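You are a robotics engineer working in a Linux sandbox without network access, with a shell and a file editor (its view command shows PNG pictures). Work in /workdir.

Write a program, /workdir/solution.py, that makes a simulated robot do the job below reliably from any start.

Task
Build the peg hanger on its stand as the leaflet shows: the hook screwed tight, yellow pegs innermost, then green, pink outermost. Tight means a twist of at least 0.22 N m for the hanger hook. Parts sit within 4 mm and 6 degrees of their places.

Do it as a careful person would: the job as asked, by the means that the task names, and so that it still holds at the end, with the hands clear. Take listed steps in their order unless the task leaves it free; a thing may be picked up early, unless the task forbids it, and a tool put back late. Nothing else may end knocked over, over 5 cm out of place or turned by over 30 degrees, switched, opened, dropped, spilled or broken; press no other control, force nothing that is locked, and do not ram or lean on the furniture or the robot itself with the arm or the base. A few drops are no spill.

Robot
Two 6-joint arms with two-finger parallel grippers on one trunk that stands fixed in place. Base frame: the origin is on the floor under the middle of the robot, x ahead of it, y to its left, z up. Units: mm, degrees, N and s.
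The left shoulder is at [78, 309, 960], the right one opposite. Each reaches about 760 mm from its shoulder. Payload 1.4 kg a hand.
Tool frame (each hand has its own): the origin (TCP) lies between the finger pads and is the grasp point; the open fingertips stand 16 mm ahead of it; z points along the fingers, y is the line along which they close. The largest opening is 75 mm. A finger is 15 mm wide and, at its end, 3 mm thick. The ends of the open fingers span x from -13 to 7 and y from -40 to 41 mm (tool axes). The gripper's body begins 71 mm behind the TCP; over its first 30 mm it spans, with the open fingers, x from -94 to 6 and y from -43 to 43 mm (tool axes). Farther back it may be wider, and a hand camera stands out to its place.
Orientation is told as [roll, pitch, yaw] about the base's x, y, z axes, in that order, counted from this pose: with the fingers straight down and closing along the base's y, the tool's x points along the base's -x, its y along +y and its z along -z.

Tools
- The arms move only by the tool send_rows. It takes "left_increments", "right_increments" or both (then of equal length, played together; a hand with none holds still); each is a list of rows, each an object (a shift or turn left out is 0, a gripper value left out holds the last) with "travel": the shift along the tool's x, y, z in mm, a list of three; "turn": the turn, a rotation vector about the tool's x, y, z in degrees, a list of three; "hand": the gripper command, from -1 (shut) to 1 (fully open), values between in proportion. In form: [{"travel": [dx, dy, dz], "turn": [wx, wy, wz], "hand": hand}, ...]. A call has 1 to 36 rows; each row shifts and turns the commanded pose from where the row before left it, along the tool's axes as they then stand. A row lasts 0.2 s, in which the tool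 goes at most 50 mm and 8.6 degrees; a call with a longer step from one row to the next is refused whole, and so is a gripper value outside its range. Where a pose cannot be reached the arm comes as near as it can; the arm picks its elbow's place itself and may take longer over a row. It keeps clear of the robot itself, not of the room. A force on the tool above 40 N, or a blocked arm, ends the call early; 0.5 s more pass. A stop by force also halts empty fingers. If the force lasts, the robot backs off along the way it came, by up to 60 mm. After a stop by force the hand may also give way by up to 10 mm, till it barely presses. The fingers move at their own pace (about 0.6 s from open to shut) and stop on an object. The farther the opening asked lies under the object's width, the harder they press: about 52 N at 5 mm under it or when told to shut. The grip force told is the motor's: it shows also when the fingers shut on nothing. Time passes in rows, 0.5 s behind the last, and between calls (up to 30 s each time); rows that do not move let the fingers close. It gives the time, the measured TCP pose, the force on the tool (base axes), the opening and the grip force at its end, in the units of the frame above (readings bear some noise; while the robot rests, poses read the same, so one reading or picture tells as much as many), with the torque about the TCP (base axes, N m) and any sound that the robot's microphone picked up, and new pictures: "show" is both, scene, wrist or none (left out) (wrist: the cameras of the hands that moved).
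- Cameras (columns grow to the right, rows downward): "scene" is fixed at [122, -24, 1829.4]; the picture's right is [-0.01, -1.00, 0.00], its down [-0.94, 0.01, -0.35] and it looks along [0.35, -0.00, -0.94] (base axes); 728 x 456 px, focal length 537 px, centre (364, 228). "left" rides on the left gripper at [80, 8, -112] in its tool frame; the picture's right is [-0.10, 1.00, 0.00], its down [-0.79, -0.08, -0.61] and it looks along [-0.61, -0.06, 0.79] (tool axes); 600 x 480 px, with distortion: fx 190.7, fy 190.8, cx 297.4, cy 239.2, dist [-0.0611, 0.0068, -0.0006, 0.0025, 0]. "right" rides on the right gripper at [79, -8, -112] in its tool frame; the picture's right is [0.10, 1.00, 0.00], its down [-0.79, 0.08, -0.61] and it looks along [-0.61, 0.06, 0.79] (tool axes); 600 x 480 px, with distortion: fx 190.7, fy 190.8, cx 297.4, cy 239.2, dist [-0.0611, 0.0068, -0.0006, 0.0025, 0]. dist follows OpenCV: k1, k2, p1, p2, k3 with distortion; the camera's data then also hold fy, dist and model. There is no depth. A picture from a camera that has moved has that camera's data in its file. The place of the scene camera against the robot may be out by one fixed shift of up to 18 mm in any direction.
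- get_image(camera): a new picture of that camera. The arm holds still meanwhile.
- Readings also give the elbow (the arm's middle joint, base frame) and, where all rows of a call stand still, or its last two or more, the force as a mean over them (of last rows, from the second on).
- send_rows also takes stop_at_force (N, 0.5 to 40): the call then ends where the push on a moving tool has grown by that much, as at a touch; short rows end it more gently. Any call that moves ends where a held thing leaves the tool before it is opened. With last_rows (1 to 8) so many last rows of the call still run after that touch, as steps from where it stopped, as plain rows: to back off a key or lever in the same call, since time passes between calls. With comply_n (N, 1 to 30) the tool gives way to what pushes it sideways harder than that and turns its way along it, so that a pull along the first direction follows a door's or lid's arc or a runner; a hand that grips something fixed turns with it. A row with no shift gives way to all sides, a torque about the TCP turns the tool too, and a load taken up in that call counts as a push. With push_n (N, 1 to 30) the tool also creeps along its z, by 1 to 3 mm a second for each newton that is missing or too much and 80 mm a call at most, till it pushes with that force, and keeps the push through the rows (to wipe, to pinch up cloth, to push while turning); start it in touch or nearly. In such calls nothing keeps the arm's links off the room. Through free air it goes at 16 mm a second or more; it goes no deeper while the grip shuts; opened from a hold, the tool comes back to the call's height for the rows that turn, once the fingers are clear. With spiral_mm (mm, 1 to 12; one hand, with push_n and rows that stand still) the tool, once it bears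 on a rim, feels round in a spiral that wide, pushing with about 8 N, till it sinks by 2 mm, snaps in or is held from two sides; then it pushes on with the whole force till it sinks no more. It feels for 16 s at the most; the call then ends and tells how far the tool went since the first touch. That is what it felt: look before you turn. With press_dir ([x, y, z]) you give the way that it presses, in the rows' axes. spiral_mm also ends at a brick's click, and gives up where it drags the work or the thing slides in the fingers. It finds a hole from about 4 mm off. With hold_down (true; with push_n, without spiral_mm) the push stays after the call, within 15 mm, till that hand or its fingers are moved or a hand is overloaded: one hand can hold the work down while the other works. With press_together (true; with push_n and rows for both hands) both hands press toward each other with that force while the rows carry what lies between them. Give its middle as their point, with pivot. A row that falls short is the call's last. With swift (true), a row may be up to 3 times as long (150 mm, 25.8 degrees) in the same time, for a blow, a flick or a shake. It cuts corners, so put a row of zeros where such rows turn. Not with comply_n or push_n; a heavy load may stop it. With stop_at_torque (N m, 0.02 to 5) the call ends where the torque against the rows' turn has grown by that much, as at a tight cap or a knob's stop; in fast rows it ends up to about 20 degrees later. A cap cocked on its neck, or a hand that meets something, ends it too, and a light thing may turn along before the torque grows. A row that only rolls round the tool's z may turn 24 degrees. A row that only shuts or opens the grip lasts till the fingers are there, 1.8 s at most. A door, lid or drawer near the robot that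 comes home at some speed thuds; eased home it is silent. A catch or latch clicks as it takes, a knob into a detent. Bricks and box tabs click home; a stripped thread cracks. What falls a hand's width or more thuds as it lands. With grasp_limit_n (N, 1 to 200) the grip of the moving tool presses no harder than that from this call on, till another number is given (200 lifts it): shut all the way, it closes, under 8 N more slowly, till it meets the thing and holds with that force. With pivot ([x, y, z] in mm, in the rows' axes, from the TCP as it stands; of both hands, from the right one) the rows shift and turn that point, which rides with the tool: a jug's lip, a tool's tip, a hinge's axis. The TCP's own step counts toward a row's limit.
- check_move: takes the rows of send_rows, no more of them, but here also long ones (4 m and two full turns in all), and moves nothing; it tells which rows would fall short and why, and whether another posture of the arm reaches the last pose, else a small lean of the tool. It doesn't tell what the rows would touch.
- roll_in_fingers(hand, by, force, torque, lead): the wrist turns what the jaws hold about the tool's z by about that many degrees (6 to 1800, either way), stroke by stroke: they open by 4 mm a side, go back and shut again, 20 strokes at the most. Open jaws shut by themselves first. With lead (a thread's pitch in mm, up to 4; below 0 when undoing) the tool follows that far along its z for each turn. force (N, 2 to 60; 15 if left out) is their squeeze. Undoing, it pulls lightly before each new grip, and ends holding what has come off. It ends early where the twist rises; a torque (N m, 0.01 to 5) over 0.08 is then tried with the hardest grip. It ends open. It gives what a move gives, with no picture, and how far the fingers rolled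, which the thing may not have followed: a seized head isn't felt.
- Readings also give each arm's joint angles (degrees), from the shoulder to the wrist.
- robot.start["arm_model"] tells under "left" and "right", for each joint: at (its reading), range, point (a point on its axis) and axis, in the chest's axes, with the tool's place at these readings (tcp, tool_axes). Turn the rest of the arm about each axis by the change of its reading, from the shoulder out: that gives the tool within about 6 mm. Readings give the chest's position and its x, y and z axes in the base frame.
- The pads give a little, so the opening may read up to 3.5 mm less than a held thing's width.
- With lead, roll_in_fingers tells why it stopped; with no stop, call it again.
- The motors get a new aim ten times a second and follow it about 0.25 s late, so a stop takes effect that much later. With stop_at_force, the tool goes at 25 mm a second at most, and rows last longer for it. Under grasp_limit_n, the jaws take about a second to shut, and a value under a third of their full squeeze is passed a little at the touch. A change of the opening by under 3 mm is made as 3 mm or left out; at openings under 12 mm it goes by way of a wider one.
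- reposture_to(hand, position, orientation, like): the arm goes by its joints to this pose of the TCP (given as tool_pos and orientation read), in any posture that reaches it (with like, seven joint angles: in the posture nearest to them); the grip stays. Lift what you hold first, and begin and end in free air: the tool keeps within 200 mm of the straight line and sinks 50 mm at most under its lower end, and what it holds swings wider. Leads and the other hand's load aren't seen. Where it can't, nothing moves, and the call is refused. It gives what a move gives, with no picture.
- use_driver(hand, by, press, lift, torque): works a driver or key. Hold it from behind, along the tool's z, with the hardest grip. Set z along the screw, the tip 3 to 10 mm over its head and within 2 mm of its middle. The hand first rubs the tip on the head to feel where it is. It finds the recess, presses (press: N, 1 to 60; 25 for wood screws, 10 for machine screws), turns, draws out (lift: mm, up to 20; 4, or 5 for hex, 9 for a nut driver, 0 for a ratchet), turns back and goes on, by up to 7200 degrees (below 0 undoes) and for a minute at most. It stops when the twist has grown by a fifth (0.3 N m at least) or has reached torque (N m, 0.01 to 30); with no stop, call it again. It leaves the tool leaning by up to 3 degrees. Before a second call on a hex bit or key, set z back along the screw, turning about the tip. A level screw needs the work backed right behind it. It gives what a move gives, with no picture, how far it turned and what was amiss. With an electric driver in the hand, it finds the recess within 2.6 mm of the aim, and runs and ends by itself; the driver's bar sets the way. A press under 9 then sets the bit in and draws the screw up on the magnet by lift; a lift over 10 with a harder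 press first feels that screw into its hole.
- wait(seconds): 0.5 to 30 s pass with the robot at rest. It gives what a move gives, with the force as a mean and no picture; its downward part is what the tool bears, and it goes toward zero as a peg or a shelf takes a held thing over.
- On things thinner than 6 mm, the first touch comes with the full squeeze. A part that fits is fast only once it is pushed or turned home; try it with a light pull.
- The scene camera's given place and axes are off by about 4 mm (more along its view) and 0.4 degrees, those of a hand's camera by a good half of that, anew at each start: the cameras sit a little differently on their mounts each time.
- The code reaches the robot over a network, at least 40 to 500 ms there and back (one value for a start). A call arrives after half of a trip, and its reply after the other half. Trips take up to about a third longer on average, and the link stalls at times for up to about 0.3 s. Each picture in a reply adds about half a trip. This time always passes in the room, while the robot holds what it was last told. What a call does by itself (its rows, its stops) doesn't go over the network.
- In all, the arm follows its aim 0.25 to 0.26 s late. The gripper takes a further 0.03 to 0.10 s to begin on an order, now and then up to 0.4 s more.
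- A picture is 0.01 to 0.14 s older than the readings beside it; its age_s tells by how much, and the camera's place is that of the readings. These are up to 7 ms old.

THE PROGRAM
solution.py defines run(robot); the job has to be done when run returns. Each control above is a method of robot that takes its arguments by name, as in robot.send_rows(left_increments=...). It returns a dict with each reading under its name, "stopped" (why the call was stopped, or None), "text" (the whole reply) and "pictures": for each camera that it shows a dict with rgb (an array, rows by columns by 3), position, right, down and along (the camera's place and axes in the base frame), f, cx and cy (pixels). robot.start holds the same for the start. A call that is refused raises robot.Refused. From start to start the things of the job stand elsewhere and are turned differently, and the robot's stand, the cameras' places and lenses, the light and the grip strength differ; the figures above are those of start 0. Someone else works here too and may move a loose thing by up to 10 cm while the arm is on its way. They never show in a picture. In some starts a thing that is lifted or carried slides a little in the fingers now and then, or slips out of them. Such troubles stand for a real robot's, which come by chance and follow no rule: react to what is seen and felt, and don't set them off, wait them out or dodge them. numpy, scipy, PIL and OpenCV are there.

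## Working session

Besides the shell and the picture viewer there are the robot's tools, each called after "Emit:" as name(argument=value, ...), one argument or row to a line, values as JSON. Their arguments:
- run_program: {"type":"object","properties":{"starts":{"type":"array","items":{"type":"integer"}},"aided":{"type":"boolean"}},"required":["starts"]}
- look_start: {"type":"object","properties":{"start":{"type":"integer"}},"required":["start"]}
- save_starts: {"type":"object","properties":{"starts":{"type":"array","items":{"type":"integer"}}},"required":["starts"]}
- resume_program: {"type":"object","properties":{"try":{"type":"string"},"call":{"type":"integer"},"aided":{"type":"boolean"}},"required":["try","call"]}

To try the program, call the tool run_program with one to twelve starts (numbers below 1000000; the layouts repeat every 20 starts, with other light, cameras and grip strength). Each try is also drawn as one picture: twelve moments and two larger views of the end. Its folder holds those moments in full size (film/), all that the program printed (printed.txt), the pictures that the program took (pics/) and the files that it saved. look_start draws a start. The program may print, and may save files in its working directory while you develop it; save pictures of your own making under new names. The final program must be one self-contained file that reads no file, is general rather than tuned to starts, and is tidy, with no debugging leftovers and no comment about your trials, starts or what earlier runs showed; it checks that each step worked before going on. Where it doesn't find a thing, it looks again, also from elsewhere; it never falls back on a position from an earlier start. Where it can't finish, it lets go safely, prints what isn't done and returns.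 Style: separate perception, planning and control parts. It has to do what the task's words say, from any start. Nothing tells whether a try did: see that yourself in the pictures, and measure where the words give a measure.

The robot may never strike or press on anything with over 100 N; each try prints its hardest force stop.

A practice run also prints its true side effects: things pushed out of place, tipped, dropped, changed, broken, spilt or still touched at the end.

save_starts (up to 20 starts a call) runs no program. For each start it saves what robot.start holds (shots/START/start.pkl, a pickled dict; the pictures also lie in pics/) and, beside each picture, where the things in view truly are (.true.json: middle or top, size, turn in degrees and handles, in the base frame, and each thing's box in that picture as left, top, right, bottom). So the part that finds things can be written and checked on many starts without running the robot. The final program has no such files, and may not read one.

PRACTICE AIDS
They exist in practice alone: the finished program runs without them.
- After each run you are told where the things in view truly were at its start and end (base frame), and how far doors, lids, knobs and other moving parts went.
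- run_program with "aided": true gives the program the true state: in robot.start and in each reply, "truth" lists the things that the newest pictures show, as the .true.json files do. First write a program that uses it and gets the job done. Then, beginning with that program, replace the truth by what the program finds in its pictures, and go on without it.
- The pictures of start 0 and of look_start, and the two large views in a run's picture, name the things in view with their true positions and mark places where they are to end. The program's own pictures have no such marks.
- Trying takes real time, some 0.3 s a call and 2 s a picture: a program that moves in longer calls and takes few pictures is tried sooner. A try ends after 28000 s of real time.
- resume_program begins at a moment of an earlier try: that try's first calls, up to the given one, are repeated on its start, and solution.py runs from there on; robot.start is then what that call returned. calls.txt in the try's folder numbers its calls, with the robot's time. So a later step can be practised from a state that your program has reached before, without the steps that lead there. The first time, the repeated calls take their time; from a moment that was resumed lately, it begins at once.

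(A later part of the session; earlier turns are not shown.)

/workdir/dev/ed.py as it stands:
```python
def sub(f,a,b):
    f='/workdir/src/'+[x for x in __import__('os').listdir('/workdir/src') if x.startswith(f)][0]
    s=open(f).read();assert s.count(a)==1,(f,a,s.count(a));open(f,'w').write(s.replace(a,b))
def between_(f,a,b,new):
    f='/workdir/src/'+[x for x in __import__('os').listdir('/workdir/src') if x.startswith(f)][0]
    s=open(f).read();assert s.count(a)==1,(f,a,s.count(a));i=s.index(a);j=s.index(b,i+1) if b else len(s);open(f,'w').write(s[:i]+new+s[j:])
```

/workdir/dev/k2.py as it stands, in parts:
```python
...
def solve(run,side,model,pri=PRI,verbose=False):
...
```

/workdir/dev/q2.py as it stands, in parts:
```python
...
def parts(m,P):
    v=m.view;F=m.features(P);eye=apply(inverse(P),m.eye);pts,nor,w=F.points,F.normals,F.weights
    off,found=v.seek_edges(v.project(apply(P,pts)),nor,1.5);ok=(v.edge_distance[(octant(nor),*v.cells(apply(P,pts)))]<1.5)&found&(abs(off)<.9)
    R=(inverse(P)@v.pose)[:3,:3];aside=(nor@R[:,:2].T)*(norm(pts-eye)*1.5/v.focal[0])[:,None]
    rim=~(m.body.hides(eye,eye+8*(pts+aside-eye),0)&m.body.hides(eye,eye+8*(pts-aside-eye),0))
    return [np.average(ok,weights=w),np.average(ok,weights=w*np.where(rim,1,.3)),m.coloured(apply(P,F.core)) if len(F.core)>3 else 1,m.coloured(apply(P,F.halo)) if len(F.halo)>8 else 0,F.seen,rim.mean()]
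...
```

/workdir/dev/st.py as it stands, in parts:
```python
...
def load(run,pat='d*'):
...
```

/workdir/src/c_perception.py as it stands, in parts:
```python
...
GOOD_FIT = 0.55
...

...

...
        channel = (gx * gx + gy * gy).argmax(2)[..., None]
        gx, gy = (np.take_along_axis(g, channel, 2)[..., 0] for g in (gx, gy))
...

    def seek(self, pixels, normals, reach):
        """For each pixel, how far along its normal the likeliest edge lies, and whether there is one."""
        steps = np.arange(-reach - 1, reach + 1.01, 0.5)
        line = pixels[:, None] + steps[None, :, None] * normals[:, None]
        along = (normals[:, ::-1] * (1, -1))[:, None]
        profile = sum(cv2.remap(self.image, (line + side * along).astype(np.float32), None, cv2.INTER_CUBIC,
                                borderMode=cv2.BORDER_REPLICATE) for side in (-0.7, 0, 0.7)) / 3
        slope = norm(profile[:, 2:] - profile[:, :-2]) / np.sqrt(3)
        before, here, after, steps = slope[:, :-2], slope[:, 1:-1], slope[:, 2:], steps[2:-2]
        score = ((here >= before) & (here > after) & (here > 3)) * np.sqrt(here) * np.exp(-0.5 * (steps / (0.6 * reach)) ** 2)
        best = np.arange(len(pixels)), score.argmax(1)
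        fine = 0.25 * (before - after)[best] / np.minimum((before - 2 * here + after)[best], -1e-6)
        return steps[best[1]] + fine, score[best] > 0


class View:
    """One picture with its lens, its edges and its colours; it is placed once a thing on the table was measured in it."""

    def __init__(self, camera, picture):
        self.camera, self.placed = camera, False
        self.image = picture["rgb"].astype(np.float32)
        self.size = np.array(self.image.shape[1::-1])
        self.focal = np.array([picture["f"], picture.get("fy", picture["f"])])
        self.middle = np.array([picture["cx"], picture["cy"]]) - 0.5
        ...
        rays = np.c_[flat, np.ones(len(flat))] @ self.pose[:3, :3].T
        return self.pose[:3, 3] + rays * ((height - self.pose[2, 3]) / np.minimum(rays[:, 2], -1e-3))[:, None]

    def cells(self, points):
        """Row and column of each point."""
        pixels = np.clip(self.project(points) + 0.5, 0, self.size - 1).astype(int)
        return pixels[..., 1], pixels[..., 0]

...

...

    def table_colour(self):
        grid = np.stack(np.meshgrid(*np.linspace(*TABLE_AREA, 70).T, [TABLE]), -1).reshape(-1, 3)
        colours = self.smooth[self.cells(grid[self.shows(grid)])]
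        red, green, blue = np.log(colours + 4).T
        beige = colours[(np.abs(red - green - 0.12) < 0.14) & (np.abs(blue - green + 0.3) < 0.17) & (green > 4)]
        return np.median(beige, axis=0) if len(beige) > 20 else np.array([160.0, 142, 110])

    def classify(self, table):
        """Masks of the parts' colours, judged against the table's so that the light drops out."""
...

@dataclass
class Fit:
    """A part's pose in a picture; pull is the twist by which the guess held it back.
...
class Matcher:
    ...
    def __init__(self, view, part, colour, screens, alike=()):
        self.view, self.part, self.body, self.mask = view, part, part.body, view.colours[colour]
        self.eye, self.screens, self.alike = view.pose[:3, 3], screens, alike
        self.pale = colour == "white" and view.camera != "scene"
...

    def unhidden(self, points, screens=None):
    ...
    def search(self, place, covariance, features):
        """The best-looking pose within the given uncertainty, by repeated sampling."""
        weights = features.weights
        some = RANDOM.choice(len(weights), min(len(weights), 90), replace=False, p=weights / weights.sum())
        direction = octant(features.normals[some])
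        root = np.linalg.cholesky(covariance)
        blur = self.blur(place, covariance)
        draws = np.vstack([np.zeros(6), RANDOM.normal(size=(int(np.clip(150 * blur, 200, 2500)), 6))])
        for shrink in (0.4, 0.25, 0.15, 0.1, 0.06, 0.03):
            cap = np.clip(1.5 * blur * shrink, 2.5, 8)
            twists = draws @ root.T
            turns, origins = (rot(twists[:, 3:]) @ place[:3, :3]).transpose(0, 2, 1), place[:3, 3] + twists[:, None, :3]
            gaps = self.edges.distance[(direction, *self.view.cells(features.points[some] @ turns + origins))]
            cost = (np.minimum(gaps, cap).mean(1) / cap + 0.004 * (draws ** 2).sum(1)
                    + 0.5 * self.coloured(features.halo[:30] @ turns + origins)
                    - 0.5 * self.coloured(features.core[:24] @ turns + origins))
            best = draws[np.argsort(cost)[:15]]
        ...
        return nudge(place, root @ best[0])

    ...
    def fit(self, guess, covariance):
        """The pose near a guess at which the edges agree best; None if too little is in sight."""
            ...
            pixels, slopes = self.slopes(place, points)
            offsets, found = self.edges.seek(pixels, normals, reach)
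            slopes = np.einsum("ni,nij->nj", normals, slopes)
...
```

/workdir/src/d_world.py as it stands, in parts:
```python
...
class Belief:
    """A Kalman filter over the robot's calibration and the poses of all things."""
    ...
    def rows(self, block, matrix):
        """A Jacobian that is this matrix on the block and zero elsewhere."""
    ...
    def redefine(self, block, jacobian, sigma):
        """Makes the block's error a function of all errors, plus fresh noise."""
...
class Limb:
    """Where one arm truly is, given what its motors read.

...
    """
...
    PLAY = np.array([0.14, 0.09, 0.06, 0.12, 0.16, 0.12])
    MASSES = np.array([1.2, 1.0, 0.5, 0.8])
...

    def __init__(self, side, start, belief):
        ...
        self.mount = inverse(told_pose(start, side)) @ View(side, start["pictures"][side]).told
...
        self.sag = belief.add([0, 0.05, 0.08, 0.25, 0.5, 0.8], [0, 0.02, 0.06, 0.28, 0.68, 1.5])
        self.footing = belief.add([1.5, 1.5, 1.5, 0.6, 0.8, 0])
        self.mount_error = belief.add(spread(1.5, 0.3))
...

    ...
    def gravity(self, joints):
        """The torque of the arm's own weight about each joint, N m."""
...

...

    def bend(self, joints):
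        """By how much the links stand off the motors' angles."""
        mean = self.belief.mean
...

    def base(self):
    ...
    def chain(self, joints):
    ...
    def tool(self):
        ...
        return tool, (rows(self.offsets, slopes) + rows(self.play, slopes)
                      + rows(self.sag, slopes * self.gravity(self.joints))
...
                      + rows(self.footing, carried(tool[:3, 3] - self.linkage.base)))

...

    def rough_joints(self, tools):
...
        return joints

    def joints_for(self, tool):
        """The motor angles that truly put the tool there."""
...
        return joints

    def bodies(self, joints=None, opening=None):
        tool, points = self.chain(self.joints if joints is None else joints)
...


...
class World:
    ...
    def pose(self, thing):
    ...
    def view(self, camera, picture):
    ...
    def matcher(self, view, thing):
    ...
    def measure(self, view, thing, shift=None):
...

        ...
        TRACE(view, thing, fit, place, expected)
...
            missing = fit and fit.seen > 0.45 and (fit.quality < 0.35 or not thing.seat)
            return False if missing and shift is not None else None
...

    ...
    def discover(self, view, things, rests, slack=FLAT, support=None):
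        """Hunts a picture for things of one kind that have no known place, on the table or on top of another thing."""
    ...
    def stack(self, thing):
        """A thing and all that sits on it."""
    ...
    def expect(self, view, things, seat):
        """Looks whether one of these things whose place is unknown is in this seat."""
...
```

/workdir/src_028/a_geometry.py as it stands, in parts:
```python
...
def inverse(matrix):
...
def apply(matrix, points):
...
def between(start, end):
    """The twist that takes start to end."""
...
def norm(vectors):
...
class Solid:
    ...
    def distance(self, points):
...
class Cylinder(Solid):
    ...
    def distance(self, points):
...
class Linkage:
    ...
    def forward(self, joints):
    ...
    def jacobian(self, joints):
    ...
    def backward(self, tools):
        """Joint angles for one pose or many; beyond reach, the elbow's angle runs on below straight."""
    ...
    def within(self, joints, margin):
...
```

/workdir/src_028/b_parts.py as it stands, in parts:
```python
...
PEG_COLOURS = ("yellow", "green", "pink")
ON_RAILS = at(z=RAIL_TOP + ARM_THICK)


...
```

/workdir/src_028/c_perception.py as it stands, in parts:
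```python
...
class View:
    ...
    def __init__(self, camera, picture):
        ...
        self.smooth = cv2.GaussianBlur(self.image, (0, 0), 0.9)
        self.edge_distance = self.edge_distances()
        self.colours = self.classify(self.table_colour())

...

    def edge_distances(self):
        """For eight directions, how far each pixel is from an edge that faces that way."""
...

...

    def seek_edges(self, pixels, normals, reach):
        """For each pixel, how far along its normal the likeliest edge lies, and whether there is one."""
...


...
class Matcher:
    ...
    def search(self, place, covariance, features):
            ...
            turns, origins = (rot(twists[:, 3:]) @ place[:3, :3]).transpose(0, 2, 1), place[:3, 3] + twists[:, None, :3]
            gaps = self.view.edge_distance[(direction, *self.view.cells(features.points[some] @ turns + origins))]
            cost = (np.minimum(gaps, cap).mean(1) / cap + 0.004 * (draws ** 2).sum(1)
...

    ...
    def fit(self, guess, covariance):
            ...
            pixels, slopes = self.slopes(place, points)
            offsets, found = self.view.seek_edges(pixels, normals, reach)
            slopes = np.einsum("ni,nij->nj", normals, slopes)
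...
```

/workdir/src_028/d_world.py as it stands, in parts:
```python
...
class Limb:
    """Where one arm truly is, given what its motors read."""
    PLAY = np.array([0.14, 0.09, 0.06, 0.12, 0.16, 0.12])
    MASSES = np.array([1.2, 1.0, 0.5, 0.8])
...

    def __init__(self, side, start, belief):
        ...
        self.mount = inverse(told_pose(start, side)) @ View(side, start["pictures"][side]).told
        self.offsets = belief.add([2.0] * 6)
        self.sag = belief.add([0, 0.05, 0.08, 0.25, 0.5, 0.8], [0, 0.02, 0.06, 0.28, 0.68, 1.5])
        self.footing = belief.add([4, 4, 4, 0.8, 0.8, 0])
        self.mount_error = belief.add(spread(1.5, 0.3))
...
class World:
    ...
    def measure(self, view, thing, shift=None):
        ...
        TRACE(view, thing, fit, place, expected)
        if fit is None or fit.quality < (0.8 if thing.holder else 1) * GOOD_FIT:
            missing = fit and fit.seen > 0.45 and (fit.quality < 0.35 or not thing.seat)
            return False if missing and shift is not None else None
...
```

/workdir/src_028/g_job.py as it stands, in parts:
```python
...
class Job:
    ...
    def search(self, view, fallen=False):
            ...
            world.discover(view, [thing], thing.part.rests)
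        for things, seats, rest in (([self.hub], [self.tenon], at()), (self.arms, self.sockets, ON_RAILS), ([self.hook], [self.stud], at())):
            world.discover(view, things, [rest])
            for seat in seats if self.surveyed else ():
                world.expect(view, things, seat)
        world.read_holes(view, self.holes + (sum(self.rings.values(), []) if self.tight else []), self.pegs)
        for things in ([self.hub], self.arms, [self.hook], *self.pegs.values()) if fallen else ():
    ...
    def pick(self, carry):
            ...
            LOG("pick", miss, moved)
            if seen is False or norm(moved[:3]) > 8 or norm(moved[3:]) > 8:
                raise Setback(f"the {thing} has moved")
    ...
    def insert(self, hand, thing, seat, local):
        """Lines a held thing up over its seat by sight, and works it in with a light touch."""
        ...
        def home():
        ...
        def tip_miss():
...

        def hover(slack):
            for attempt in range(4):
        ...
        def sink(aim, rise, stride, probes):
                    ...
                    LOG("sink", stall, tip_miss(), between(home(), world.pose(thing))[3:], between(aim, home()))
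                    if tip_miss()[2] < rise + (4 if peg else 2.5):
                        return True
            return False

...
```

```bash
cd /workdir; diff -rq src src_028; python3 - <<'E'
import sys;sys.path.insert(0,'dev')
from ed import *
s=open('src/c_perception.py').read()
i=s.index("    def edge_distances(self):");j=s.index("    def table_colour(self):")
s=s[:i]+'''    @functools.cached_property
    def edges(self):
        return Edges(self.image)

    @functools.cached_property
    def hue_edges(self):
        """The edges with differences of hue made stronger: a white part may be just as bright as the table."""
        return Edges(self.image + 1.7 * cv2.GaussianBlur(self.image - self.image.mean(2, keepdims=True), (0, 0), 0.75))

'''+s[j:]
i=s.index("    def seek_edges(self");j=s.index("@dataclass\nclass Fit")
seek=s[i:j].replace("seek_edges","seek");s=s[:i].rstrip()+"\n\n\n"+s[j:]
s=s.replace("class View:",'''class Edges:
    """The edges in an image and, for eight directions, how far each pixel is from one that faces that way."""

    def __init__(self, image):
        self.image, smooth = image, cv2.GaussianBlur(image, (0, 0), 0.9)
        gx, gy = cv2.Sobel(smooth, cv2.CV_32F, 1, 0), cv2.Sobel(smooth, cv2.CV_32F, 0, 1)
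        channel = (gx * gx + gy * gy).argmax(2)[..., None]
        gx, gy = (np.take_along_axis(g, channel, 2)[..., 0] for g in (gx, gy))
        edges, angle = cv2.Canny(gx.astype(np.int16), gy.astype(np.int16), 22, 40, L2gradient=True) > 0, np.arctan2(gy, gx)
        others = [~edges | (np.abs(np.sin(angle - k * np.pi / 8)) > 0.36) for k in range(8)]
        self.distance = np.stack([cv2.distanceTransform(other.astype(np.uint8), cv2.DIST_L2, 3) for other in others])

'''+seek+"class View:")
s=s.replace("        self.edge_distance = self.edge_distances()\n","")
s=s.replace("self.view.edge_distance[","self.edges.distance[").replace("self.view.seek_edges(","self.edges.seek(")
s=s.replace('''        self.pale = colour == "white" and view.camera != "scene"
''','''        self.pale = colour == "white" and view.camera != "scene"
        self.edges = view.hue_edges if self.pale else view.edges
''')
open('src/c_perception.py','w').write(s)

sub('d_','''    """Where one arm truly is, given what its motors read."""
''','''    """Where one arm truly is, given what its motors read.

    The joints' zero errors mainly turn the tool: for a hand that reaches down, a shift makes up for the rest.
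    """
    REACHING_DOWN = np.array([0.0, 45, 85, 50, 90, 0])
''')
sub('d_','''        self.offsets = belief.add([2.0] * 6)
''','''        self.offsets, self.shift = belief.add([1.5, 1.2, 1.2, 4, 2, 4]), belief.add(np.zeros(3))
        belief.redefine(self.shift, belief.rows(self.offsets, -self.linkage.jacobian(self.REACHING_DOWN)[:3]), [4] * 3)
''')
sub('d_','belief.add([4, 4, 4, 0.8, 0.8, 0])','belief.add([1.5, 1.5, 1.5, 0.6, 0.8, 0])')
sub('d_','''    def bend(self, joints):
        """By how much the links stand off the motors' angles."""
        mean = self.belief.mean
        return mean[self.offsets] + mean[self.sag] * self.gravity(joints)
''','''    def shifting(self, joints):
        """The changes of the angles that shift the tool by a millimetre along each axis."""
        return np.linalg.solve(self.linkage.jacobian(self.linkage.within(joints, 2)), np.eye(6, 3))

    def bend(self, joints):
        """By how much the links stand off the motors' angles."""
        mean = self.belief.mean
        return mean[self.offsets] + mean[self.sag] * self.gravity(joints) + self.shifting(joints) @ mean[self.shift]
''')
sub('d_','''                      + rows(self.sag, slopes * self.gravity(self.joints))
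''','''                      + rows(self.sag, slopes * self.gravity(self.joints))
                      + rows(self.shift, slopes @ self.shifting(self.joints))
''')
between_('d_','    def rough_joints(self, tools):','    def bodies(self','''    def rough_joints(self, tools):
        """About the motor angles for many tool poses; the elbow is told as straight as it may have to be."""
        tools = inverse(self.base()) @ tools
        elbow = self.linkage.backward(tools)[..., 2]
        tools[..., :3, 3] -= self.belief.mean[self.shift]
        joints = self.linkage.backward(tools) - self.belief.mean[self.offsets]
        joints[..., 2] = np.minimum(elbow, joints[..., 2] - 0.7 * (elbow - joints[..., 2]))
        return joints

    def joints_for(self, tool):
        """The motor angles that truly put the tool there."""
        angles = joints = self.linkage.backward(inverse(self.base()) @ tool)
        for share in (0.7, 0.8, 1, 1, 1):
            joints = joints + share * (angles - self.bend(joints) - joints)
        return joints

''')
sub('d_','''        if fit is None or fit.quality < (0.8 if thing.holder else 1) * GOOD_FIT:
''','''        if fit is None or fit.quality < (0.8 if thing.holder else 0.9 if matcher.pale and fit.evidence > 150 else 1) * GOOD_FIT:
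''')
E
sed -i 's/v.seek_edges/m.edges.seek/; s/v.edge_distance/m.edges.distance/' dev/fq.py
python3 dev/fq.py 4 240,200,360,380 028_start67:87:hook 028_start67:94:hook 028_start67:93:hook 028_start67:103:hook
cat > dev/m2.py <<'E'
import sys;sys.path.insert(0,'/workdir/dev')
from lib import *
st=pickle.load(open('runs/028_start67/start.pkl','rb'));B=Belief();L=Limb('left',st,B)
print(np.sqrt(np.diag(B.covariance))[:B.used],L.linkage.forward(L.REACHING_DOWN)[:3,3])
for off,c in(([-.8,.5,.4,7.7,-1.2,.5],[36,-1,-4]),([.3,-.2,-.8,-4.4,1.4,2.5],[-22,-1,2]),([0]*6,[0]*3)):
    B.mean[L.offsets]=off;B.mean[L.shift]=c
    for x in(500,680,700,720,735,750,765,780):
        T=at(x,242,790,-5)@pose(rot((180-55)*Y));t=time.time();q=L.joints_for(T);t=time.time()-t
        print(x,q,between(T,L.chain(q)[0]),L.rough_joints(T),round(t*1e3,1))
E
python3 dev/m2.py
```

```text
028_start67:87:hook 0.72 mask 0.93 [ 0.15 -0.51 -0.21 -0.51  0.7  -0.27]
028_start67:94:hook 0.65 mask 0.8 [11.49  2.31 -1.59  0.89  1.19 -1.77]
028_start67:93:hook 0.69 mask 0.95 [ 0.43 -0.25 -0.25 -0.19 -0.35 -6.38]
028_start67:103:hook 0.67 mask 0.85 [ 0.27 -0.03 -0.09  0.05  0.01 -0.03]
[ 1.5   1.2   1.2   4.    2.    4.   19.07 12.76  9.99  0.    0.05  0.08  0.25  0.5   0.8   1.5   1.5   1.5   0.6   0.8   0.    1.5   1.5   1.5   0.3   0.3   0.3   0.14  0.09  0.06  0.12  0.16  0.12] [449.08 299.98 795.04]
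500 [ 10.15  24.7  143.41 -52.34  94.86   1.86] [-0.    0.   -0.01 -0.    0.   -0.  ] [  9.96  25.04 135.34 -52.39  94.61   1.89] 1.3
680 [  6.59  49.44  92.43 -26.35  91.88  -0.1 ] [-0.  0. -0. -0. -0. -0.] [  6.51  49.4   80.61 -26.53  91.78  -0.09] 1.2
700 [  6.35  53.07  85.01 -22.57  91.69  -0.23] [-0.  0. -0. -0. -0. -0.] [  6.28  52.89  72.09 -22.89  91.59  -0.23] 1.1
720 [  6.14  57.11  76.72 -18.36  91.51  -0.35] [-0.  0. -0. -0. -0. -0.] [  6.07  56.71  62.24 -18.91  91.42  -0.35] 1.1
735 [  5.98  60.59  69.61 -14.74  91.38  -0.44] [ 0.  0. -0. -0.  0. -0.] [  5.92  59.86  53.38 -15.62  91.3   -0.43] 1.1
750 [  5.84  64.76  61.08 -10.4   91.26  -0.52] [-0.03  0.   -0.   -0.   -0.    0.  ] [  5.78  63.37  41.99 -11.97  91.18  -0.51] 1.1
765 [ 5.7  70.78 48.77 -4.13 91.14 -0.6 ] [-1.07  0.11  0.02 -0.   -0.01  0.  ] [ 5.64 67.41 19.37 -7.76 91.07 -0.59] 1.0
780 [ 5.58 67.22 49.14 -0.95 91.04 -0.67] [-17.27   1.43  28.18  -0.    -0.01   0.  ] [ 5.52 72.37  7.32 -2.6  90.97 -0.66] 1.1
500 [  7.42  33.78 130.27 -34.28  90.86  -0.98] [-0.  0. -0.  0.  0.  0.] [  7.37  33.94 127.21 -34.06  90.79  -0.97] 1.1
680 [ 4.81 62.09 70.98 -3.52 88.7  -2.46] [-0.01  0.   -0.    0.    0.   -0.  ] [ 4.79 61.98 66.01 -3.6  88.67 -2.45] 1.0
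700 [ 4.63 67.27 60.31  1.95 88.55 -2.56] [-0.05  0.01 -0.    0.    0.   -0.  ] [ 4.6  66.85 54.94  1.54 88.52 -2.55] 1.1
720 [ 4.46 74.68 45.08  9.74 88.41 -2.66] [-0.67  0.06 -0.01  0.    0.   -0.  ] [ 4.43 73.   40.4   8.   88.38 -2.65] 1.0
735 [ 4.33 87.05 19.28 23.15 88.34 -2.77] [-0.   -0.    0.05 -0.    0.   -0.  ] [ 4.31 79.73 23.19 15.05 88.28 -2.72] 1.1
750 [ 4.2  92.34  8.02 29.13 88.27 -2.87] [ 0. -0. -0. -0.  0. -0.] [ 4.2  90.01 -9.38 28.61 88.19 -2.79] 1.1
765 [  4.06 102.46 -13.55  40.59  88.27  -2.99] [ 0. -0. -0. -0. -0. -0.] [ 4.09 90.02 -5.14 35.43 88.1  -2.85] 1.0
780 [  3.94 104.91 -25.17  49.79  88.24  -3.07] [-16.08   1.27  28.25  -0.    -0.    -0.  ] [ 3.99 90.02 -8.63 42.44 88.01 -2.91] 1.1
500 [  8.35  30.56 135.14 -41.33  92.75   1.92] [-0.  0. -0.  0.  0.  0.] [  8.35  30.7  135.34 -40.99  92.74   1.92] 1.1
680 [  5.42  56.73  80.31 -12.91  90.34   0.24] [-0.  0. -0.  0.  0.  0.] [  5.42  56.95  80.61 -12.56  90.34   0.24] 1.1
700 [ 5.21 60.87 71.78 -8.54 90.18  0.12] [-0.  0. -0.  0.  0.  0.] [ 5.21 61.1  72.09 -8.19 90.18  0.12] 1.1
720 [ 5.03 65.66 61.92 -3.49 90.02  0.01] [-0.  0. -0.  0.  0.  0.] [ 5.03 65.91 62.24 -3.14 90.02  0.01] 1.0
735 [ 4.89 69.98 53.06  1.04 89.91 -0.06] [-0.  0. -0.  0.  0. -0.] [ 4.89 70.23 53.38  1.39 89.91 -0.06] 1.0
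750 [ 4.77 75.54 41.66  6.86 89.81 -0.13] [-0.  0. -0.  0.  0. -0.] [ 4.77 75.8  41.99  7.21 89.81 -0.13] 1.0
765 [ 4.65 86.59 19.03 18.43 89.71 -0.2 ] [-0.  0. -0.  0.  0. -0.] [ 4.65 86.86 19.37 18.78 89.71 -0.2 ] 1.1
780 [ 4.53 89.34  6.98 27.73 89.62 -0.27] [-16.08   1.28  28.25   0.     0.    -0.  ] [ 4.53 89.6   7.32 28.08 89.62 -0.27] 1.1
```

```bash
cd /workdir; L=runs/028_start71/log.txt; n=$(grep -n "did not stay" $L | head -1 | cut -d: -f1); sed -n "$((n-48)),$((n+12))p" $L | cut -c1-210
```

```text
[245]   miss left [ 0.77 -0.38 -0.58 -0.15 -0.26 -0.03] [-0.73 -1.08 -0.3 ] [  0.91  33.16 113.79  33.06  97.75 -89.49]
   see #46 | stand - | arm 0.80/0.9/279 0.7 X3 | arm 0.77/0.5/183 1.6 X4 | hook 0.95/0.2/48 1.0 X6
[245] pick [ 1.83 -0.45 -0.02 -0.23 -0.27 -0.01] [-0.01  0.51 -0.07 -0.1   0.01  0.07]
[248] shut 28.80 29.80
   see #47 | stand - | arm 0.85/0.7/241 1.1 X1
[251] grip [-0.45 -0.38  1.03  0.31  0.61 -0.66]
[259]   miss left [-0.72 -0.56 -0.46 -0.03 -0.08 -0.08] [-0.08 -0.2  -0.02] [ 5.85 43.91 92.22 56.16 73.49 50.67]
   see #48 | stand 0.76/0.3/81 3.4 X3 | arm 0.93/0.7/232 2.0 X8
   see #49 | stand 0.85/0.4/80 0.9 X1 | arm 0.90/1.0/261 2.1 X2 | arm - | arm 0.88/0.6/298 2.1 X4
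[271] PLACED blue arm [ 1.82  1.32  1.77  0.08  0.86 -0.35]
[271] DUMP d0116_put_the_arms_into_the_hub_4 call 116 real 183 cpu 24
[271] PLAN blue arm right -1.45 19.70 [401.82 201.32 761.24] [599.54  67.34 860.66] True [ 0.45  0.45 -0.77]
[278]   miss left [-2.22  0.93 -1.19  0.11 -0.2   0.2 ] [ 0. -0.  0.] [-55.   5.  95.  80.  90.   0.]
[289]   miss right [ 0.05  3.4   2.52  0.43 -0.35  0.06] [0. 0. 0.] [56.96 49.65 76.37 23.14 93.91  7.39]
   see #50 | stand 0.86/0.6/165 5.7 X10 | arm 0.86/1.0/157 2.5 X2 | arm 0.81/0.3/38 1.0 X2 | arm 0.86/0.8/270 3.7 X28
[289] pick [  7.95  13.08 -33.48   0.97  -0.38  -0.01] [-0.04  0.3  -0.2   0.26 -0.02 -0.11]
[293]   miss right [ 0.14 -0.95  1.2   0.1  -0.13  0.15] [0.02 1.69 1.25] [56.75 55.16 73.79 19.76 93.66  7.42]
   see #51 | stand 0.83/0.4/126 2.4 X4 | arm 0.81/1.0/161 0.7 X1 | arm 0.86/0.3/34 0.3 X1 | arm 0.76/0.7/266 4.3 X33
[293] pick [-0.    0.67 -4.09  0.22 -0.25  0.26] [-0.34  0.53 -0.24  0.26 -0.16 -0.2 ]
[297]   miss right [-2.   -1.52 -1.37 -0.02  0.17 -0.04] [0.07 1.16 1.6 ] [56.82 55.77 74.   18.86 93.83  7.45]
[300]   miss right [-0.4   1.18  1.03  0.09 -0.16  0.05] [-0.57  0.58  1.05] [56.82 55.77 74.   18.86 93.83  7.45]
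   see #52 | stand 0.86/0.5/126 1.8 X3 | arm 0.82/1.0/161 0.6 X2 | arm 0.73/0.3/33 0.4 X2 | arm 0.74/0.6/259 3.7 X26
[300] pick [-0.81  2.45  1.21  0.15 -0.28  0.23] [-0.6   0.59 -0.22  0.16 -0.28 -0.26]
[303]   miss right [ 0.64  1.4   1.36  0.32 -0.1   0.14] [-0.64  0.88  1.27] [56.9  55.79 73.98 18.85 94.02  7.46]
   see #53 | stand 0.87/0.5/125 2.1 X4 | arm 0.76/1.0/159 0.8 X1 | arm 0.76/0.3/34 0.3 X2 | arm 0.71/0.6/260 3.1 X17
[303] pick [-0.95  3.22  1.65  0.31 -0.3   0.3 ] [-0.86  0.28  0.05  0.1  -0.24 -0.29]
[306]   miss right [ 0.29 -0.01  0.45  0.11 -0.07  0.15] [-0.44  1.18  1.54] [57.   55.76 74.08 18.78 94.16  7.47]
   see #54 | stand 0.84/0.5/124 1.8 X4 | arm 0.84/1.0/157 0.4 X0 | arm 0.84/0.3/34 0.1 X1 | arm 0.69/0.6/261 2.2 X9
[306] pick [ 0.24  0.94  0.7   0.25 -0.08  0.19] [-0.95  0.15  0.17  0.12 -0.17 -0.3 ]
[308] shut 18.90 19.70
   see #55 | stand 0.82/0.6/171 3.7 X7 | arm 0.89/0.6/117 0.5 X0
[312] grip [-0.33  0.22 -1.01 -0.04  0.29 -0.45]
[319]   miss right [ 1.8   0.66  3.17  0.25 -0.46  0.03] [-0.    0.01  0.01] [ 30.84  52.36  53.6   35.24  79.69 -15.13]
   see #56 | stand 0.89/0.3/81 1.3 X1 | hub 0.89/0.8/166 1.5 X5 | arm 0.88/0.9/405 1.6 X4 | arm 0.91/0.9/364 0.6 X2 | arm 0.81/0.6/109 0.2 X0
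[322]   miss right [ 2.28  0.49  4.    0.49 -0.77  0.18] [0.94 0.35 1.67] [ 30.67  52.46  55.7   33.02  79.1  -14.95]
[325]   miss right [-1.72  0.69 -0.8   0.1  -0.14  0.17] [1.72 0.5  3.04] [ 30.67  52.46  55.7   33.02  79.1  -14.95]
   see #57 | stand 0.90/0.3/88 1.2 X2 | hub 0.89/0.7/169 0.7 X1 | arm 0.89/0.9/411 1.0 X2 | arm 0.92/0.9/369 0.1 X0 | arm 0.81/0.6/107 0.6 X1
[325] hover [-0.14 -1.34 26.91] [-0.11  0.47 -0.26]
   see #58 | stand 0.88/0.3/91 1.0 X4 | hub 0.93/0.7/175 1.1 X22 | arm 0.85/0.9/422 0.6 X2 | arm 0.87/0.9/380 0.4 X1 | arm 0.80/0.6/102 0.3 X1
[329] sink 0 [ 4.46 -3.85 21.56] [ 2.64 -3.36 -0.08] [ 1.53  1.2  -4.39 -1.97  2.2  -0.17]
   see #59 | stand 0.87/0.3/88 1.3 X8 | hub 0.92/0.7/175 1.1 X5 | arm 0.87/0.9/435 0.9 X2 | arm 0.91/0.9/387 0.2 X1 | arm 0.79/0.6/103 1.4 X3
[332] sink 0 [ 4.52 -3.43 21.83] [ 0.24  0.17 -0.17] [ 0.91  1.08 -2.54 -1.4   1.15 -0.21]
   see #60 | stand 0.83/0.3/92 1.5 X10 | hub 0.92/0.7/191 0.9 X9 | arm 0.87/0.9/425 0.6 X2 | arm 0.89/0.9/410 0.3 X1 | arm 0.81/0.6/96 0.1 X1
[335] sink 1 [10.1  -0.76 16.23] [-0.29  0.35  0.18] [ 0.14  0.21  0.72 -0.01 -0.44 -0.39]
   see #61 | stand 0.81/0.4/124 1.6 X19 | hub 0.88/0.8/195 1.1 X9 | arm 0.85/0.8/406 0.4 X2 | arm 0.85/0.9/411 0.3 X1 | arm 0.72/0.5/76 0.3 X1
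[338] sink 0 [10.36 -0.16  2.46] [-0.16 -0.46  0.23] [-0.44 -0.64  3.49  1.34 -1.48 -0.47]
[342] TEXT right ['heard: thud']
   see #62 | stand 0.93/0.3/80 0.8 X4 | hub 0.89/0.7/157 0.6 X2 | arm 0.12/0.9/119 1.4 X4 | arm 0.87/0.9/399 0.7 X1 | arm 0.94/0.9/354 0.3 X1 | arm 0.09/0.9/123 1.9 X3 | arm 0.10/0.3/169 3.9 X23
[346] SETBACK the blue arm did not stay where it was put
[346] DUMP d0149_put_the_arms_into_the_hub_5 call 149 real 232 cpu 32
[346] FIND ['blue arm']
[360]   miss right [ 1.13 -0.3   0.6  -0.21 -0.39 -0.2 ] [ 0.04 -0.07  0.15] [-55.   5.  95.  80.  90.   0.]
   see #63
[360] FOUND blue arm [630.76  64.27 775.93] [0. 0. 1.] 63.63 
[360] PLAN blue arm left -5.10 29.80 [459.53 341.05 776.21] [400.   200.   759.48] False [-0.22 -0.22 -0.95]
[370]   miss left [-2.27  0.94 -2.23 -0.05  0.12  0.02] [-0.32 -0.76 -0.28] [  1.62  36.17  96.99  46.34  97.76 -88.76]
   see #64 | stand - | arm 0.89/1.0/252 1.1 X2 | hook 0.85/1.0/238 0.7 X2 | arm -
[370] pick [ -1.1    4.15 -41.98  -0.03   0.01   0.07] [-0.01  0.01 -0.01 -0.01  0.01  0.01]
[374]   miss left [ 1.99 -0.46  1.13 -0.16 -0.42 -0.11] [-1.05 -0.43 -1.01] [  1.09  40.29  99.08  40.01  97.75 -89.25]
   see #65 | stand - | arm 0.81/0.9/256 1.0 X2 | hook 0.81/0.6/169 0.7 X1 | arm -
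[374] pick [ 2.65  0.   -4.23 -0.2  -0.47  0.03] [-0.04  0.04 -0.03 -0.02  0.01  0.01]
```

```bash
cd /workdir; cat > dev/m3.py <<'E'
import re,glob,collections,numpy as np
R=collections.defaultdict(list)
for f in sorted(glob.glob('runs/02[678]_start*/log.txt')):
    part=None;seq=[]
    for l in open(f):
        m=re.search(r'PLAN \w+ (\w+)',l)
        if m:part=m[1];seq=[]
        m=re.search(r'\] sink (\d+) \[([^\]]*)\]',l)
        if m:seq.append((int(m[1]),np.array(m[2].split(),float)))
        if '] hover' in l:seq.append(None)
        if 'PLACED' in l or 'SETBACK' in l:
            s=[x for x in seq if x]
            if s:
                w=max(np.hypot(*x[1][:2]) for x in s);R[part].append((w,np.hypot(*s[-1][1][:2])))
                if part!='peg' and w>2.8:print(f[5:16],part,l.split()[1],' '.join('H' if x is None else f'{x[0]}:{np.hypot(*x[1][:2]):.1f}/{x[1][2]:.0f}' for x in seq))
            seq=[]
for k,v in R.items():v=np.array(v);print(k,len(v),np.percentile(v,[50,90,99,100],axis=0).round(1).T)
E
python3 dev/m3.py
```

```text
026_start49 arm PLACED H 0:2.9/13 0:2.1/2
026_start57 arm PLACED H H 0:4.6/20 0:1.5/10 0:0.7/-0
027_start54 hub PLACED H 0:4.7/14 0:6.4/14 1:5.8/14 H H 0:0.2/6 0:0.7/-0
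027_start55 arm PLACED H 0:5.9/21 0:5.3/21 1:5.6/21 H 0:1.1/7 0:0.5/1
027_start56 arm SETBACK H H 0:0.2/19 0:1.6/20 1:1.5/19 H 0:1.1/19 0:1.4/19 1:1.0/19 H 0:3.4/13 0:2.8/12 1:2.8/12 2:2.7/11 3:2.7/11 4:2.9/11 5:2.6/11
027_start56 arm SETBACK H H H 0:3.2/14 0:2.6/12 0:2.7/12 1:2.6/12 2:2.5/12 3:2.5/11 4:2.5/11 5:2.4/11
027_start56 arm SETBACK H H H H 0:3.1/14 0:2.6/12 1:2.4/12 2:2.4/11 3:2.4/11 4:2.3/11 5:2.3/10
027_start56 arm PLACED H H H H 0:4.2/10 0:3.5/6 0:3.4/6 1:3.6/6 2:3.6/4 2:3.8/3 3:3.6/2
027_start58 arm PLACED H 0:5.8/20 0:6.0/21 1:5.7/21 H 0:1.7/9 0:1.2/1
027_start59 arm PLACED H 0:3.7/21 0:3.3/21 1:6.0/21 H 0:1.1/9 0:0.5/1
027_start62 hook PLACED H 0:3.3/1 0:0.3/-0
027_start63 arm PLACED H 0:2.9/11 0:3.3/6 0:1.3/-3
027_start63 arm PLACED H 0:5.3/21 0:1.9/12 0:1.5/2
028_start67 arm PLACED H H H H 0:6.0/21 0:5.7/22 1:5.4/21 H 0:2.2/13 0:1.5/2
028_start71 arm PLACED H H 0:3.4/10 0:2.9/6 0:2.6/2
028_start71 arm SETBACK H 0:5.9/22 0:5.7/22 1:10.1/16 0:10.4/2
028_start72 hub PLACED H H H H 0:0.4/12 0:0.6/13 1:0.8/12 H H H H 0:4.3/14 0:4.2/14 1:6.7/14 H 0:0.8/12 0:0.5/12 1:0.6/12 H 0:0.9/4 0:0.6/3 0:0.5/3 1:0.7/3 2:0.4/2
028_start72 arm PLACED H H 0:6.6/21 0:7.6/21 1:7.8/21 H H 0:1.1/16 0:0.3/1
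028_start73 arm PLACED H H H 0:6.0/21 0:7.8/21 1:7.8/21 H 0:1.0/12 0:0.7/1
028_start75 arm SETBACK H H H H 0:5.2/24 0:6.3/22 1:6.1/23 H H 0:4.3/22 0:5.0/22 1:5.7/22 H 0:5.2/22 0:4.5/22 1:4.6/22 H 0:3.6/21 0:6.3/21 1:6.2/21 H H H 0:3.3/22 0:2.1/22 1:4.6/22
028_start75 arm SETBACK H H H 0:5.0/22 0:5.7/22 1:6.1/22 H 0:2.7/22 0:4.3/22 1:5.0/22 H H 0:2.9/21 0:4.2/22 1:5.2/22 H 0:3.4/22
hub 32 [[0.5 1.4 6.6 6.7]
 [0.4 0.8 1.8 2. ]]
arm 133 [[ 1.5  3.4  7.8 10.4]
 [ 0.9  1.8  4.3 10.4]]
hook 28 [[0.5 1.  2.8 3.3]
 [0.4 0.8 1.1 1.2]]
peg 324 [[2.3 4.3 7.2 8.6]
 [1.2 3.9 7.1 8.6]]
```

```bash
cd /workdir; L=runs/028_start75/log.txt; grep -n "SETBACK\|PLACED.*arm\|PLAN.*arm" $L | cut -c1-200; n=$(grep -n "SETBACK" $L | head -1 | cut -d: -f1); sed -n "$((n-75)),$((n-25))p" $L | cut -c1-190
```

```text
88:[149] PLAN blue arm left -3.55 29.80 [507.9  283.41 775.92] [593.77 -61.42 861.15] True [ 0.53 -0.35 -0.77]
112:[205] PLACED blue arm [ 2.27 -3.61 -5.77  3.78  4.61 -0.98]
115:[205] PLAN blue arm left -2.16 29.80 [458.69 295.32 776.27] [470.31  58.98 868.67] True [ 0.19 -0.19 -0.96]
138:[255] PLACED blue arm [-3.48  3.39 -6.05 -5.14 -4.35  0.08]
141:[255] PLAN blue arm left -5.10 29.80 [555.32 272.59 775.93] [360.   -40.   759.48] False [-0.   -0.31 -0.95]
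154:[300] PLACED blue arm [3.13 1.12 0.38 0.07 0.   0.59]
156:[300] PLAN blue arm right -1.45 19.70 [363.13 -38.88 759.86] [592.73  61.19 861.18] True [ 0.44  0.46 -0.77]
184:[372] PLACED blue arm [ 1.46  2.61 -0.51 -1.4   0.69  0.38]
187:[372] PLAN blue arm left -4.33 29.80 [410.16 306.57 776.39] [470.06 -62.59 862.91] True [ 0.57  0.27 -0.77]
271:[533] SETBACK the blue arm does not go in
273:[536] PLAN blue arm left -3.23 27.90 [471.68 -65.38 905.22] [471.09 -60.99 862.24] True [ 0.52  0.2  -0.83]
323:[626] SETBACK the arm does not reach that far
325:[630] PLAN blue arm left -4.77 27.90 [469.4  -59.14 896.29] [400.   -40.   759.48] False [ 0.27 -0.57 -0.78]
329:[652] PLACED blue arm [ 2.63 -0.15  0.55  0.24  0.1   0.34]
331:[652] PLAN blue arm right -1.24 19.70 [402.63 -40.15 760.03] [470.65 -62.52 862.  ] True [ 0.29  0.3  -0.91]
355:[716] PLACED blue arm [-2.22 -1.36 -0.21  2.43 -1.23 -0.22]
   see #58 | arm 0.82/0.9/288 0.4 X1 | hook 0.84/0.7/90 0.5 X2
[398] pick [-1.17  1.36  0.02 -0.01  0.14 -0.12] [ 0.02  0.02  0.03 -0.09  0.05 -0.06]
[401] shut 27.00 29.80
   see #59 | arm 0.69/0.7/269 1.5 X1
[404] grip [ 0.65  0.95 -0.39 -0.16  0.17  0.5 ]
[412]   miss left [ 1.37  1.79  9.25 -1.19 -0.8  -0.05] [-0.08 -0.07  0.31] [ 47.63  61.65  31.32  70.84 127.17  70.14]
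   see #60 | stand 0.93/0.7/132 3.0 X6 | hub 0.63/0.5/57 0.7 X1 | arm 0.82/0.6/83 1.0 X1 | arm 0.53/0.6/57 0.2 X1 | arm 0.87/0.9/245 0.7 X2 | arm 0.79/0.8/269 0.9 X4
[416]   miss left [ 1.01 -1.86  2.01 -0.91 -0.65 -0.07] [0.61 0.83 4.11] [ 47.52  60.54  35.55  67.44 126.66  69.99]
[420]   miss left [ -2.09   3.34 -11.19   0.5    0.61  -0.25] [0.93 0.09 4.49] [ 47.52  60.54  35.55  67.44 126.66  69.99]
   see #61 | stand 0.92/0.7/134 1.6 X3 | hub 0.64/0.7/80 1.5 X3 | arm 0.85/0.5/74 0.7 X2 | arm 0.61/0.8/73 0.6 X1 | arm 0.79/0.9/249 0.5 X1 | arm 0.76/0.7/267 0.2 X6
[420] hover [ 1.52  4.61 40.03] [-0.27 -0.51 -0.06]
[424]   miss left [ 0.06  0.47 -1.02 -0.21 -0.16 -0.11] [0.23 1.09 0.8 ] [ 47.51  60.08  36.57  66.74 126.67  70.25]
   see #62 | stand 0.93/0.7/133 0.7 X1 | hub 0.76/0.5/62 5.4 X65 | arm 0.70/0.6/91 9.3 X28 | arm 0.61/0.6/61 17.1 X74 | arm 0.75/0.9/245 18.3 X41 | arm 0.81/0.8/270 0.5 X2
[424] hover [ 5.93  2.01 32.28] [4.55 0.26 7.35]
[428]   miss left [ 0.38  0.57  2.14 -0.46 -0.15 -0.15] [0.24 1.14 0.5 ] [ 45.32  46.25  62.7   45.47 121.03  60.43]
   see #63 | stand 0.91/0.7/136 1.7 X2 | hub 0.68/0.5/58 2.6 X16 | arm 0.71/0.5/69 2.5 X11 | arm 0.63/0.7/78 10.1 X36 | arm 0.81/0.9/280 13.6 X47 | arm 0.81/0.7/278 0.5 X16
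[428] hover [ 3.64 -0.78 27.01] [-0.78 -1.12 -4.33]
[432]   miss left [-0.11  1.3   0.22 -0.17 -0.06  0.12] [0.32 1.22 1.  ] [ 45.44  52.83  50.31  55.59 122.42  65.3 ]
   see #64 | stand 0.91/0.7/137 1.4 X1 | hub 0.61/0.5/61 1.2 X8 | arm 0.81/0.5/78 0.5 X8 | arm 0.58/0.7/74 7.1 X22 | arm 0.79/0.9/277 12.1 X41 | arm 0.82/0.7/276 0.4 X11
[432] hover [ 0.71  2.08 27.19] [ 0.43 -0.76 -0.38]
   see #65 | stand 0.92/0.7/138 1.7 X3 | hub 0.65/0.5/63 1.1 X3 | arm 0.80/0.5/75 1.0 X7 | arm 0.63/0.6/65 7.5 X25 | arm 0.81/0.9/279 9.5 X29 | arm 0.83/0.7/274 0.4 X9
[437] sink 0 [ 0.28  5.17 24.12] [-0.76 -0.6  -0.42] [-0.8  -0.79 -1.33  0.77 -0.67  0.19]
   see #66 | stand 0.94/0.7/139 1.0 X1 | hub 0.69/0.5/61 0.6 X1 | arm 0.77/0.5/79 0.6 X5 | arm 0.61/0.7/66 6.3 X18 | arm 0.80/0.9/274 5.2 X11 | arm 0.81/0.7/270 0.5 X10
[440] sink 0 [-3.72  5.04 22.44] [-1.88 -0.45 -1.42] [-2.2  -4.23 -2.67  2.71 -1.49  1.51]
   see #67 | stand 0.92/0.7/141 1.9 X2 | hub 0.70/0.5/57 1.3 X3 | arm 0.82/0.5/81 1.1 X3 | arm 0.64/0.6/57 1.2 X2 | arm 0.85/0.9/268 1.9 X4 | arm 0.82/0.7/278 0.7 X40
[444] sink 1 [-5.2   3.2  22.68] [ 1.12 -2.    0.69] [-2.91 -4.38 -2.61  2.89 -1.69  1.58]
[448]   miss left [-1.2   0.98 -3.26  0.04  0.1  -0.12] [0.27 1.47 0.98] [ 46.39  56.41  43.56  61.29 123.53  67.38]
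   see #68 | stand 0.88/0.7/133 0.7 X2 | hub 0.66/0.6/66 1.1 X2 | arm 0.84/0.5/80 0.9 X1 | arm 0.63/0.7/69 0.8 X1 | arm 0.80/0.9/260 2.0 X2 | arm 0.80/0.7/279 0.4 X1
[448] hover [ 0.41  2.69 30.57] [-0.04 -0.48 -0.07]
[452]   miss left [-0.93  0.02  3.75 -0.38 -0.21 -0.09] [-0.01  1.61  0.2 ] [ 46.31  56.86  42.51  62.16 123.26  67.53]
[455]   miss left [-0.43 -0.58  0.95 -0.22 -0.   -0.31] [-0.22  1.54  1.02] [ 46.31  56.86  42.51  62.16 123.26  67.53]
   see #69 | stand 0.92/0.7/132 0.1 X1 | hub 0.59/0.5/55 0.5 X1 | arm 0.85/0.5/81 0.6 X2 | arm 0.59/0.6/57 0.9 X2 | arm 0.79/0.9/260 1.0 X1 | arm 0.79/0.7/279 0.1 X1
[455] hover [-0.64  0.08 26.15] [0.25 0.05 0.2 ]
   see #70 | stand 0.92/0.7/136 1.3 X2 | hub 0.68/0.5/53 1.2 X13 | arm 0.82/0.6/85 3.9 X8 | arm 0.61/0.5/45 1.5 X3 | arm 0.85/0.9/258 1.1 X1 | arm 0.82/0.7/283 0.5 X12
[460] sink 0 [-3.67  2.16 21.88] [ 0.91 -1.11  2.82] [-0.76  0.7  -0.03 -0.11 -0.2  -0.58]
   see #71 | stand 0.92/0.7/137 1.3 X1 | hub 0.62/0.4/51 0.5 X2 | arm 0.82/0.6/87 0.9 X2 | arm 0.58/0.5/43 0.6 X1 | arm 0.84/0.9/259 0.4 X1 | arm 0.81/0.7/282 0.4 X8
[463] sink 0 [-5.02 -0.1  21.99] [ 1.09 -1.44  2.1 ] [-0.51  0.36  0.1  -0.1  -0.16 -0.26]
   see #72 | stand 0.85/0.7/138 1.3 X2 | hub 0.74/0.4/49 0.6 X2 | arm 0.80/0.6/82 0.9 X2 | arm 0.67/0.6/57 0.6 X1 | arm 0.83/0.9/272 0.5 X2 | arm 0.81/0.7/284 0.4 X7
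[467] sink 1 [-5.67 -0.88 21.92] [ 1.48 -1.27 -1.86] [-0.35  0.07  0.21 -0.08 -0.1  -0.01]
[471]   miss left [ 1.14 -0.4   4.47 -0.67 -0.47 -0.13] [-0.3   1.33  1.18] [ 46.16  56.35  43.31  61.63 122.62  67.36]
[474]   miss left [-0.96 -0.8   2.57 -0.62 -0.22 -0.21] [-0.04  1.18  2.08] [ 46.16  56.35  43.31  61.63 122.62  67.36]
   see #73 | stand 0.90/0.7/132 1.0 X1 | hub 0.63/0.4/50 0.6 X1 | arm 0.82/0.6/83 0.7 X2 | arm 0.64/0.5/54 0.7 X2 | arm 0.81/0.9/259 1.5 X1 | arm 0.81/0.8/285 0.4 X6
[474] hover [-0.39  0.24 24.18] [0.6  0.26 0.07]
   see #74 | stand 0.92/0.7/137 2.0 X2 | hub 0.60/0.4/51 0.9 X1 | arm 0.80/0.6/83 0.5 X1 | arm 0.52/0.5/49 0.5 X2 | arm 0.82/0.9/268 0.8 X1 | arm 0.82/0.7/283 0.3 X6
[479] sink 0 [-5.12  0.91 21.88] [ 0.61 -0.76  0.31] [-0.11 -0.11 -0.11  0.05 -0.08  0.09]
   see #75 | stand 0.90/0.7/137 0.9 X1 | hub 0.67/0.4/50 0.4 X1 | arm 0.82/0.5/81 0.5 X1 | arm 0.64/0.5/54 0.2 X1 | arm 0.78/0.9/269 0.6 X1 | arm 0.80/0.7/285 0.4 X7
[482] sink 0 [-3.92  2.13 21.77] [ 0.59 -1.09  0.1 ] [-0.22 -0.11 -0.13  0.15 -0.05  0.03]
   see #76 | stand 0.91/0.7/137 2.5 X2 | hub 0.62/0.4/48 0.5 X0 | arm 0.80/0.5/81 0.5 X1 | arm 0.57/0.5/49 0.5 X2 | arm 0.78/0.9/265 1.0 X1 | arm 0.83/0.7/283 0.4 X9
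[485] sink 1 [-4.55  0.48 21.77] [ 0.8  -0.89  0.38] [-0.32 -0.24 -0.16  0.21 -0.08  0.07]
[490]   miss left [-2.76  1.91 -5.8   0.24  0.36 -0.1 ] [-0.25  0.96  2.5 ] [ 46.19  56.49  42.98  61.93 122.45  67.35]
[493]   miss left [-0.46  0.41 -0.2  -0.29 -0.17 -0.23] [-0.81  1.31  1.18] [ 46.19  56.49  42.98  61.93 122.45  67.35]
```

```bash
cd /workdir; python3 - <<'E'
import sys;sys.path.insert(0,'dev')
from ed import *
sub('g_','''        def hover(slack):''','''        def astray():
            """Whether the thing has slid off the seat's mouth."""
            at_mouth = seat.tip + max(0, seat.depth - tip_miss()[2]) * Z
            return norm((apply(inverse(home()) @ world.pose(thing), at_mouth) - seat.tip)[:2]) > (8 if peg else 4.8)

        def hover(slack):''')
sub('g_','''                    if tip_miss()[2] < rise + (4 if peg else 2.5):
                        return True
''','''                    if astray():
                        return False
                    if tip_miss()[2] < rise + (4 if peg else 2.5):
                        return True
''')
sub('g_','''            if seen is False or norm(moved[:3]) > 8 or norm(moved[3:]) > 8:''','''            if seen is False or norm(moved[:3]) > (14 if attempt else 8) or norm(moved[3:]) > 8:''')
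sub('g_','''        for things, seats, rest in (([self.hub], [self.tenon], at()), (self.arms, self.sockets, ON_RAILS), ([self.hook], [self.stud], at())):
            world.discover(view, things, [rest])
            for seat in seats if self.surveyed else ():
                world.expect(view, things, seat)
''','''        for thing in (self.hub, self.hook):
            world.discover(view, [thing], [at()])
        if self.surveyed:
            world.discover(view, self.arms, [at(z=ARM_THICK)], support=self.rails)
            for things, seat in [([self.hub], self.tenon), *((self.arms, socket) for socket in self.sockets), ([self.hook], self.stud)]:
                world.expect(view, things, seat)
        else:
            world.discover(view, self.arms, [at(z=RAIL_TOP + ARM_THICK)])
''')
sub('b_','''ON_RAILS = at(z=RAIL_TOP + ARM_THICK)
''','')
E
cat dev/h7.py; grep -n "ON_RAILS" -r src dev/*.py | cut -c1-120; ls runs/028_start70/d* | sed -n '3p;7p;12p;16p;22p'
```

```text
"""plans for fallen parts"""
import sys;sys.path.insert(0,'/workdir/dev')
from h6 import *
kind=sys.argv[1];N=int(sys.argv[2]);rng=np.random.default_rng(int(sys.argv[3]) if len(sys.argv)>3 else 0)
for k in range(N):
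  J=fresh(k%20);W=J.world
  W.put(J.stand,at(535,0,740,45),np.zeros(6))
  for p,h in zip(sum(J.pegs.values(),[]),J.holes):
      if p.place is None and J.rack.place is not None and not W.occupant(h):W.put(p,W.pose(J.rack)@h.poses[0],np.zeros(6));p.seat=h
  if kind!='hub':assemble(J,4 if kind!='arm' else 2)
  t,seat,stops={'hub':(J.hub,J.tenon,()),'arm':(J.arms[3],J.sockets[2],()),'hook':(J.hook,J.stud,()),'peg':(J.pegs["yellow"][0],J.rings['yellow'][k%4],[h for h in J.holes if not W.occupant(h) or W.occupant(h) is J.pegs["yellow"][0]])}[kind]
  W.forget(t);O=Obstacles(W)
  i=k%len(t.part.rests);rest=t.part.rests[i]
  while True:
      P=at(rng.uniform(400,700),rng.uniform(-250,250),TABLE,rng.uniform(0,360))@rest
      if O.tree.query(apply(P,t.part.body.core))[0].min()>12:break
  W.put(t,P,np.zeros(6))
  print(kind,'rest',i,rest[2,:3].round(2),P[:2,3].round(),round(yawof(P@inverse(rest))),chain(J,t,seat,stops),flush=True)
dev/k2.py:22:    base={k:laid([{'arm':ON_RAILS}.get(k[0],PARTS[k[0]].rests[0])],first[k],first[k][:3,3]+Z*1000) for k in
runs/028_start70/d0051_put_the_arms_into_the_hub_1.pkl
runs/028_start70/d0146_put_the_arms_into_the_hub_5.pkl
runs/028_start70/d0431_hang_the_yellow_pegs_2.pkl
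runs/028_start70/d0549_hang_the_green_pegs_2.pkl
runs/028_start70/d0701_hang_the_pink_pegs_3.pkl
```

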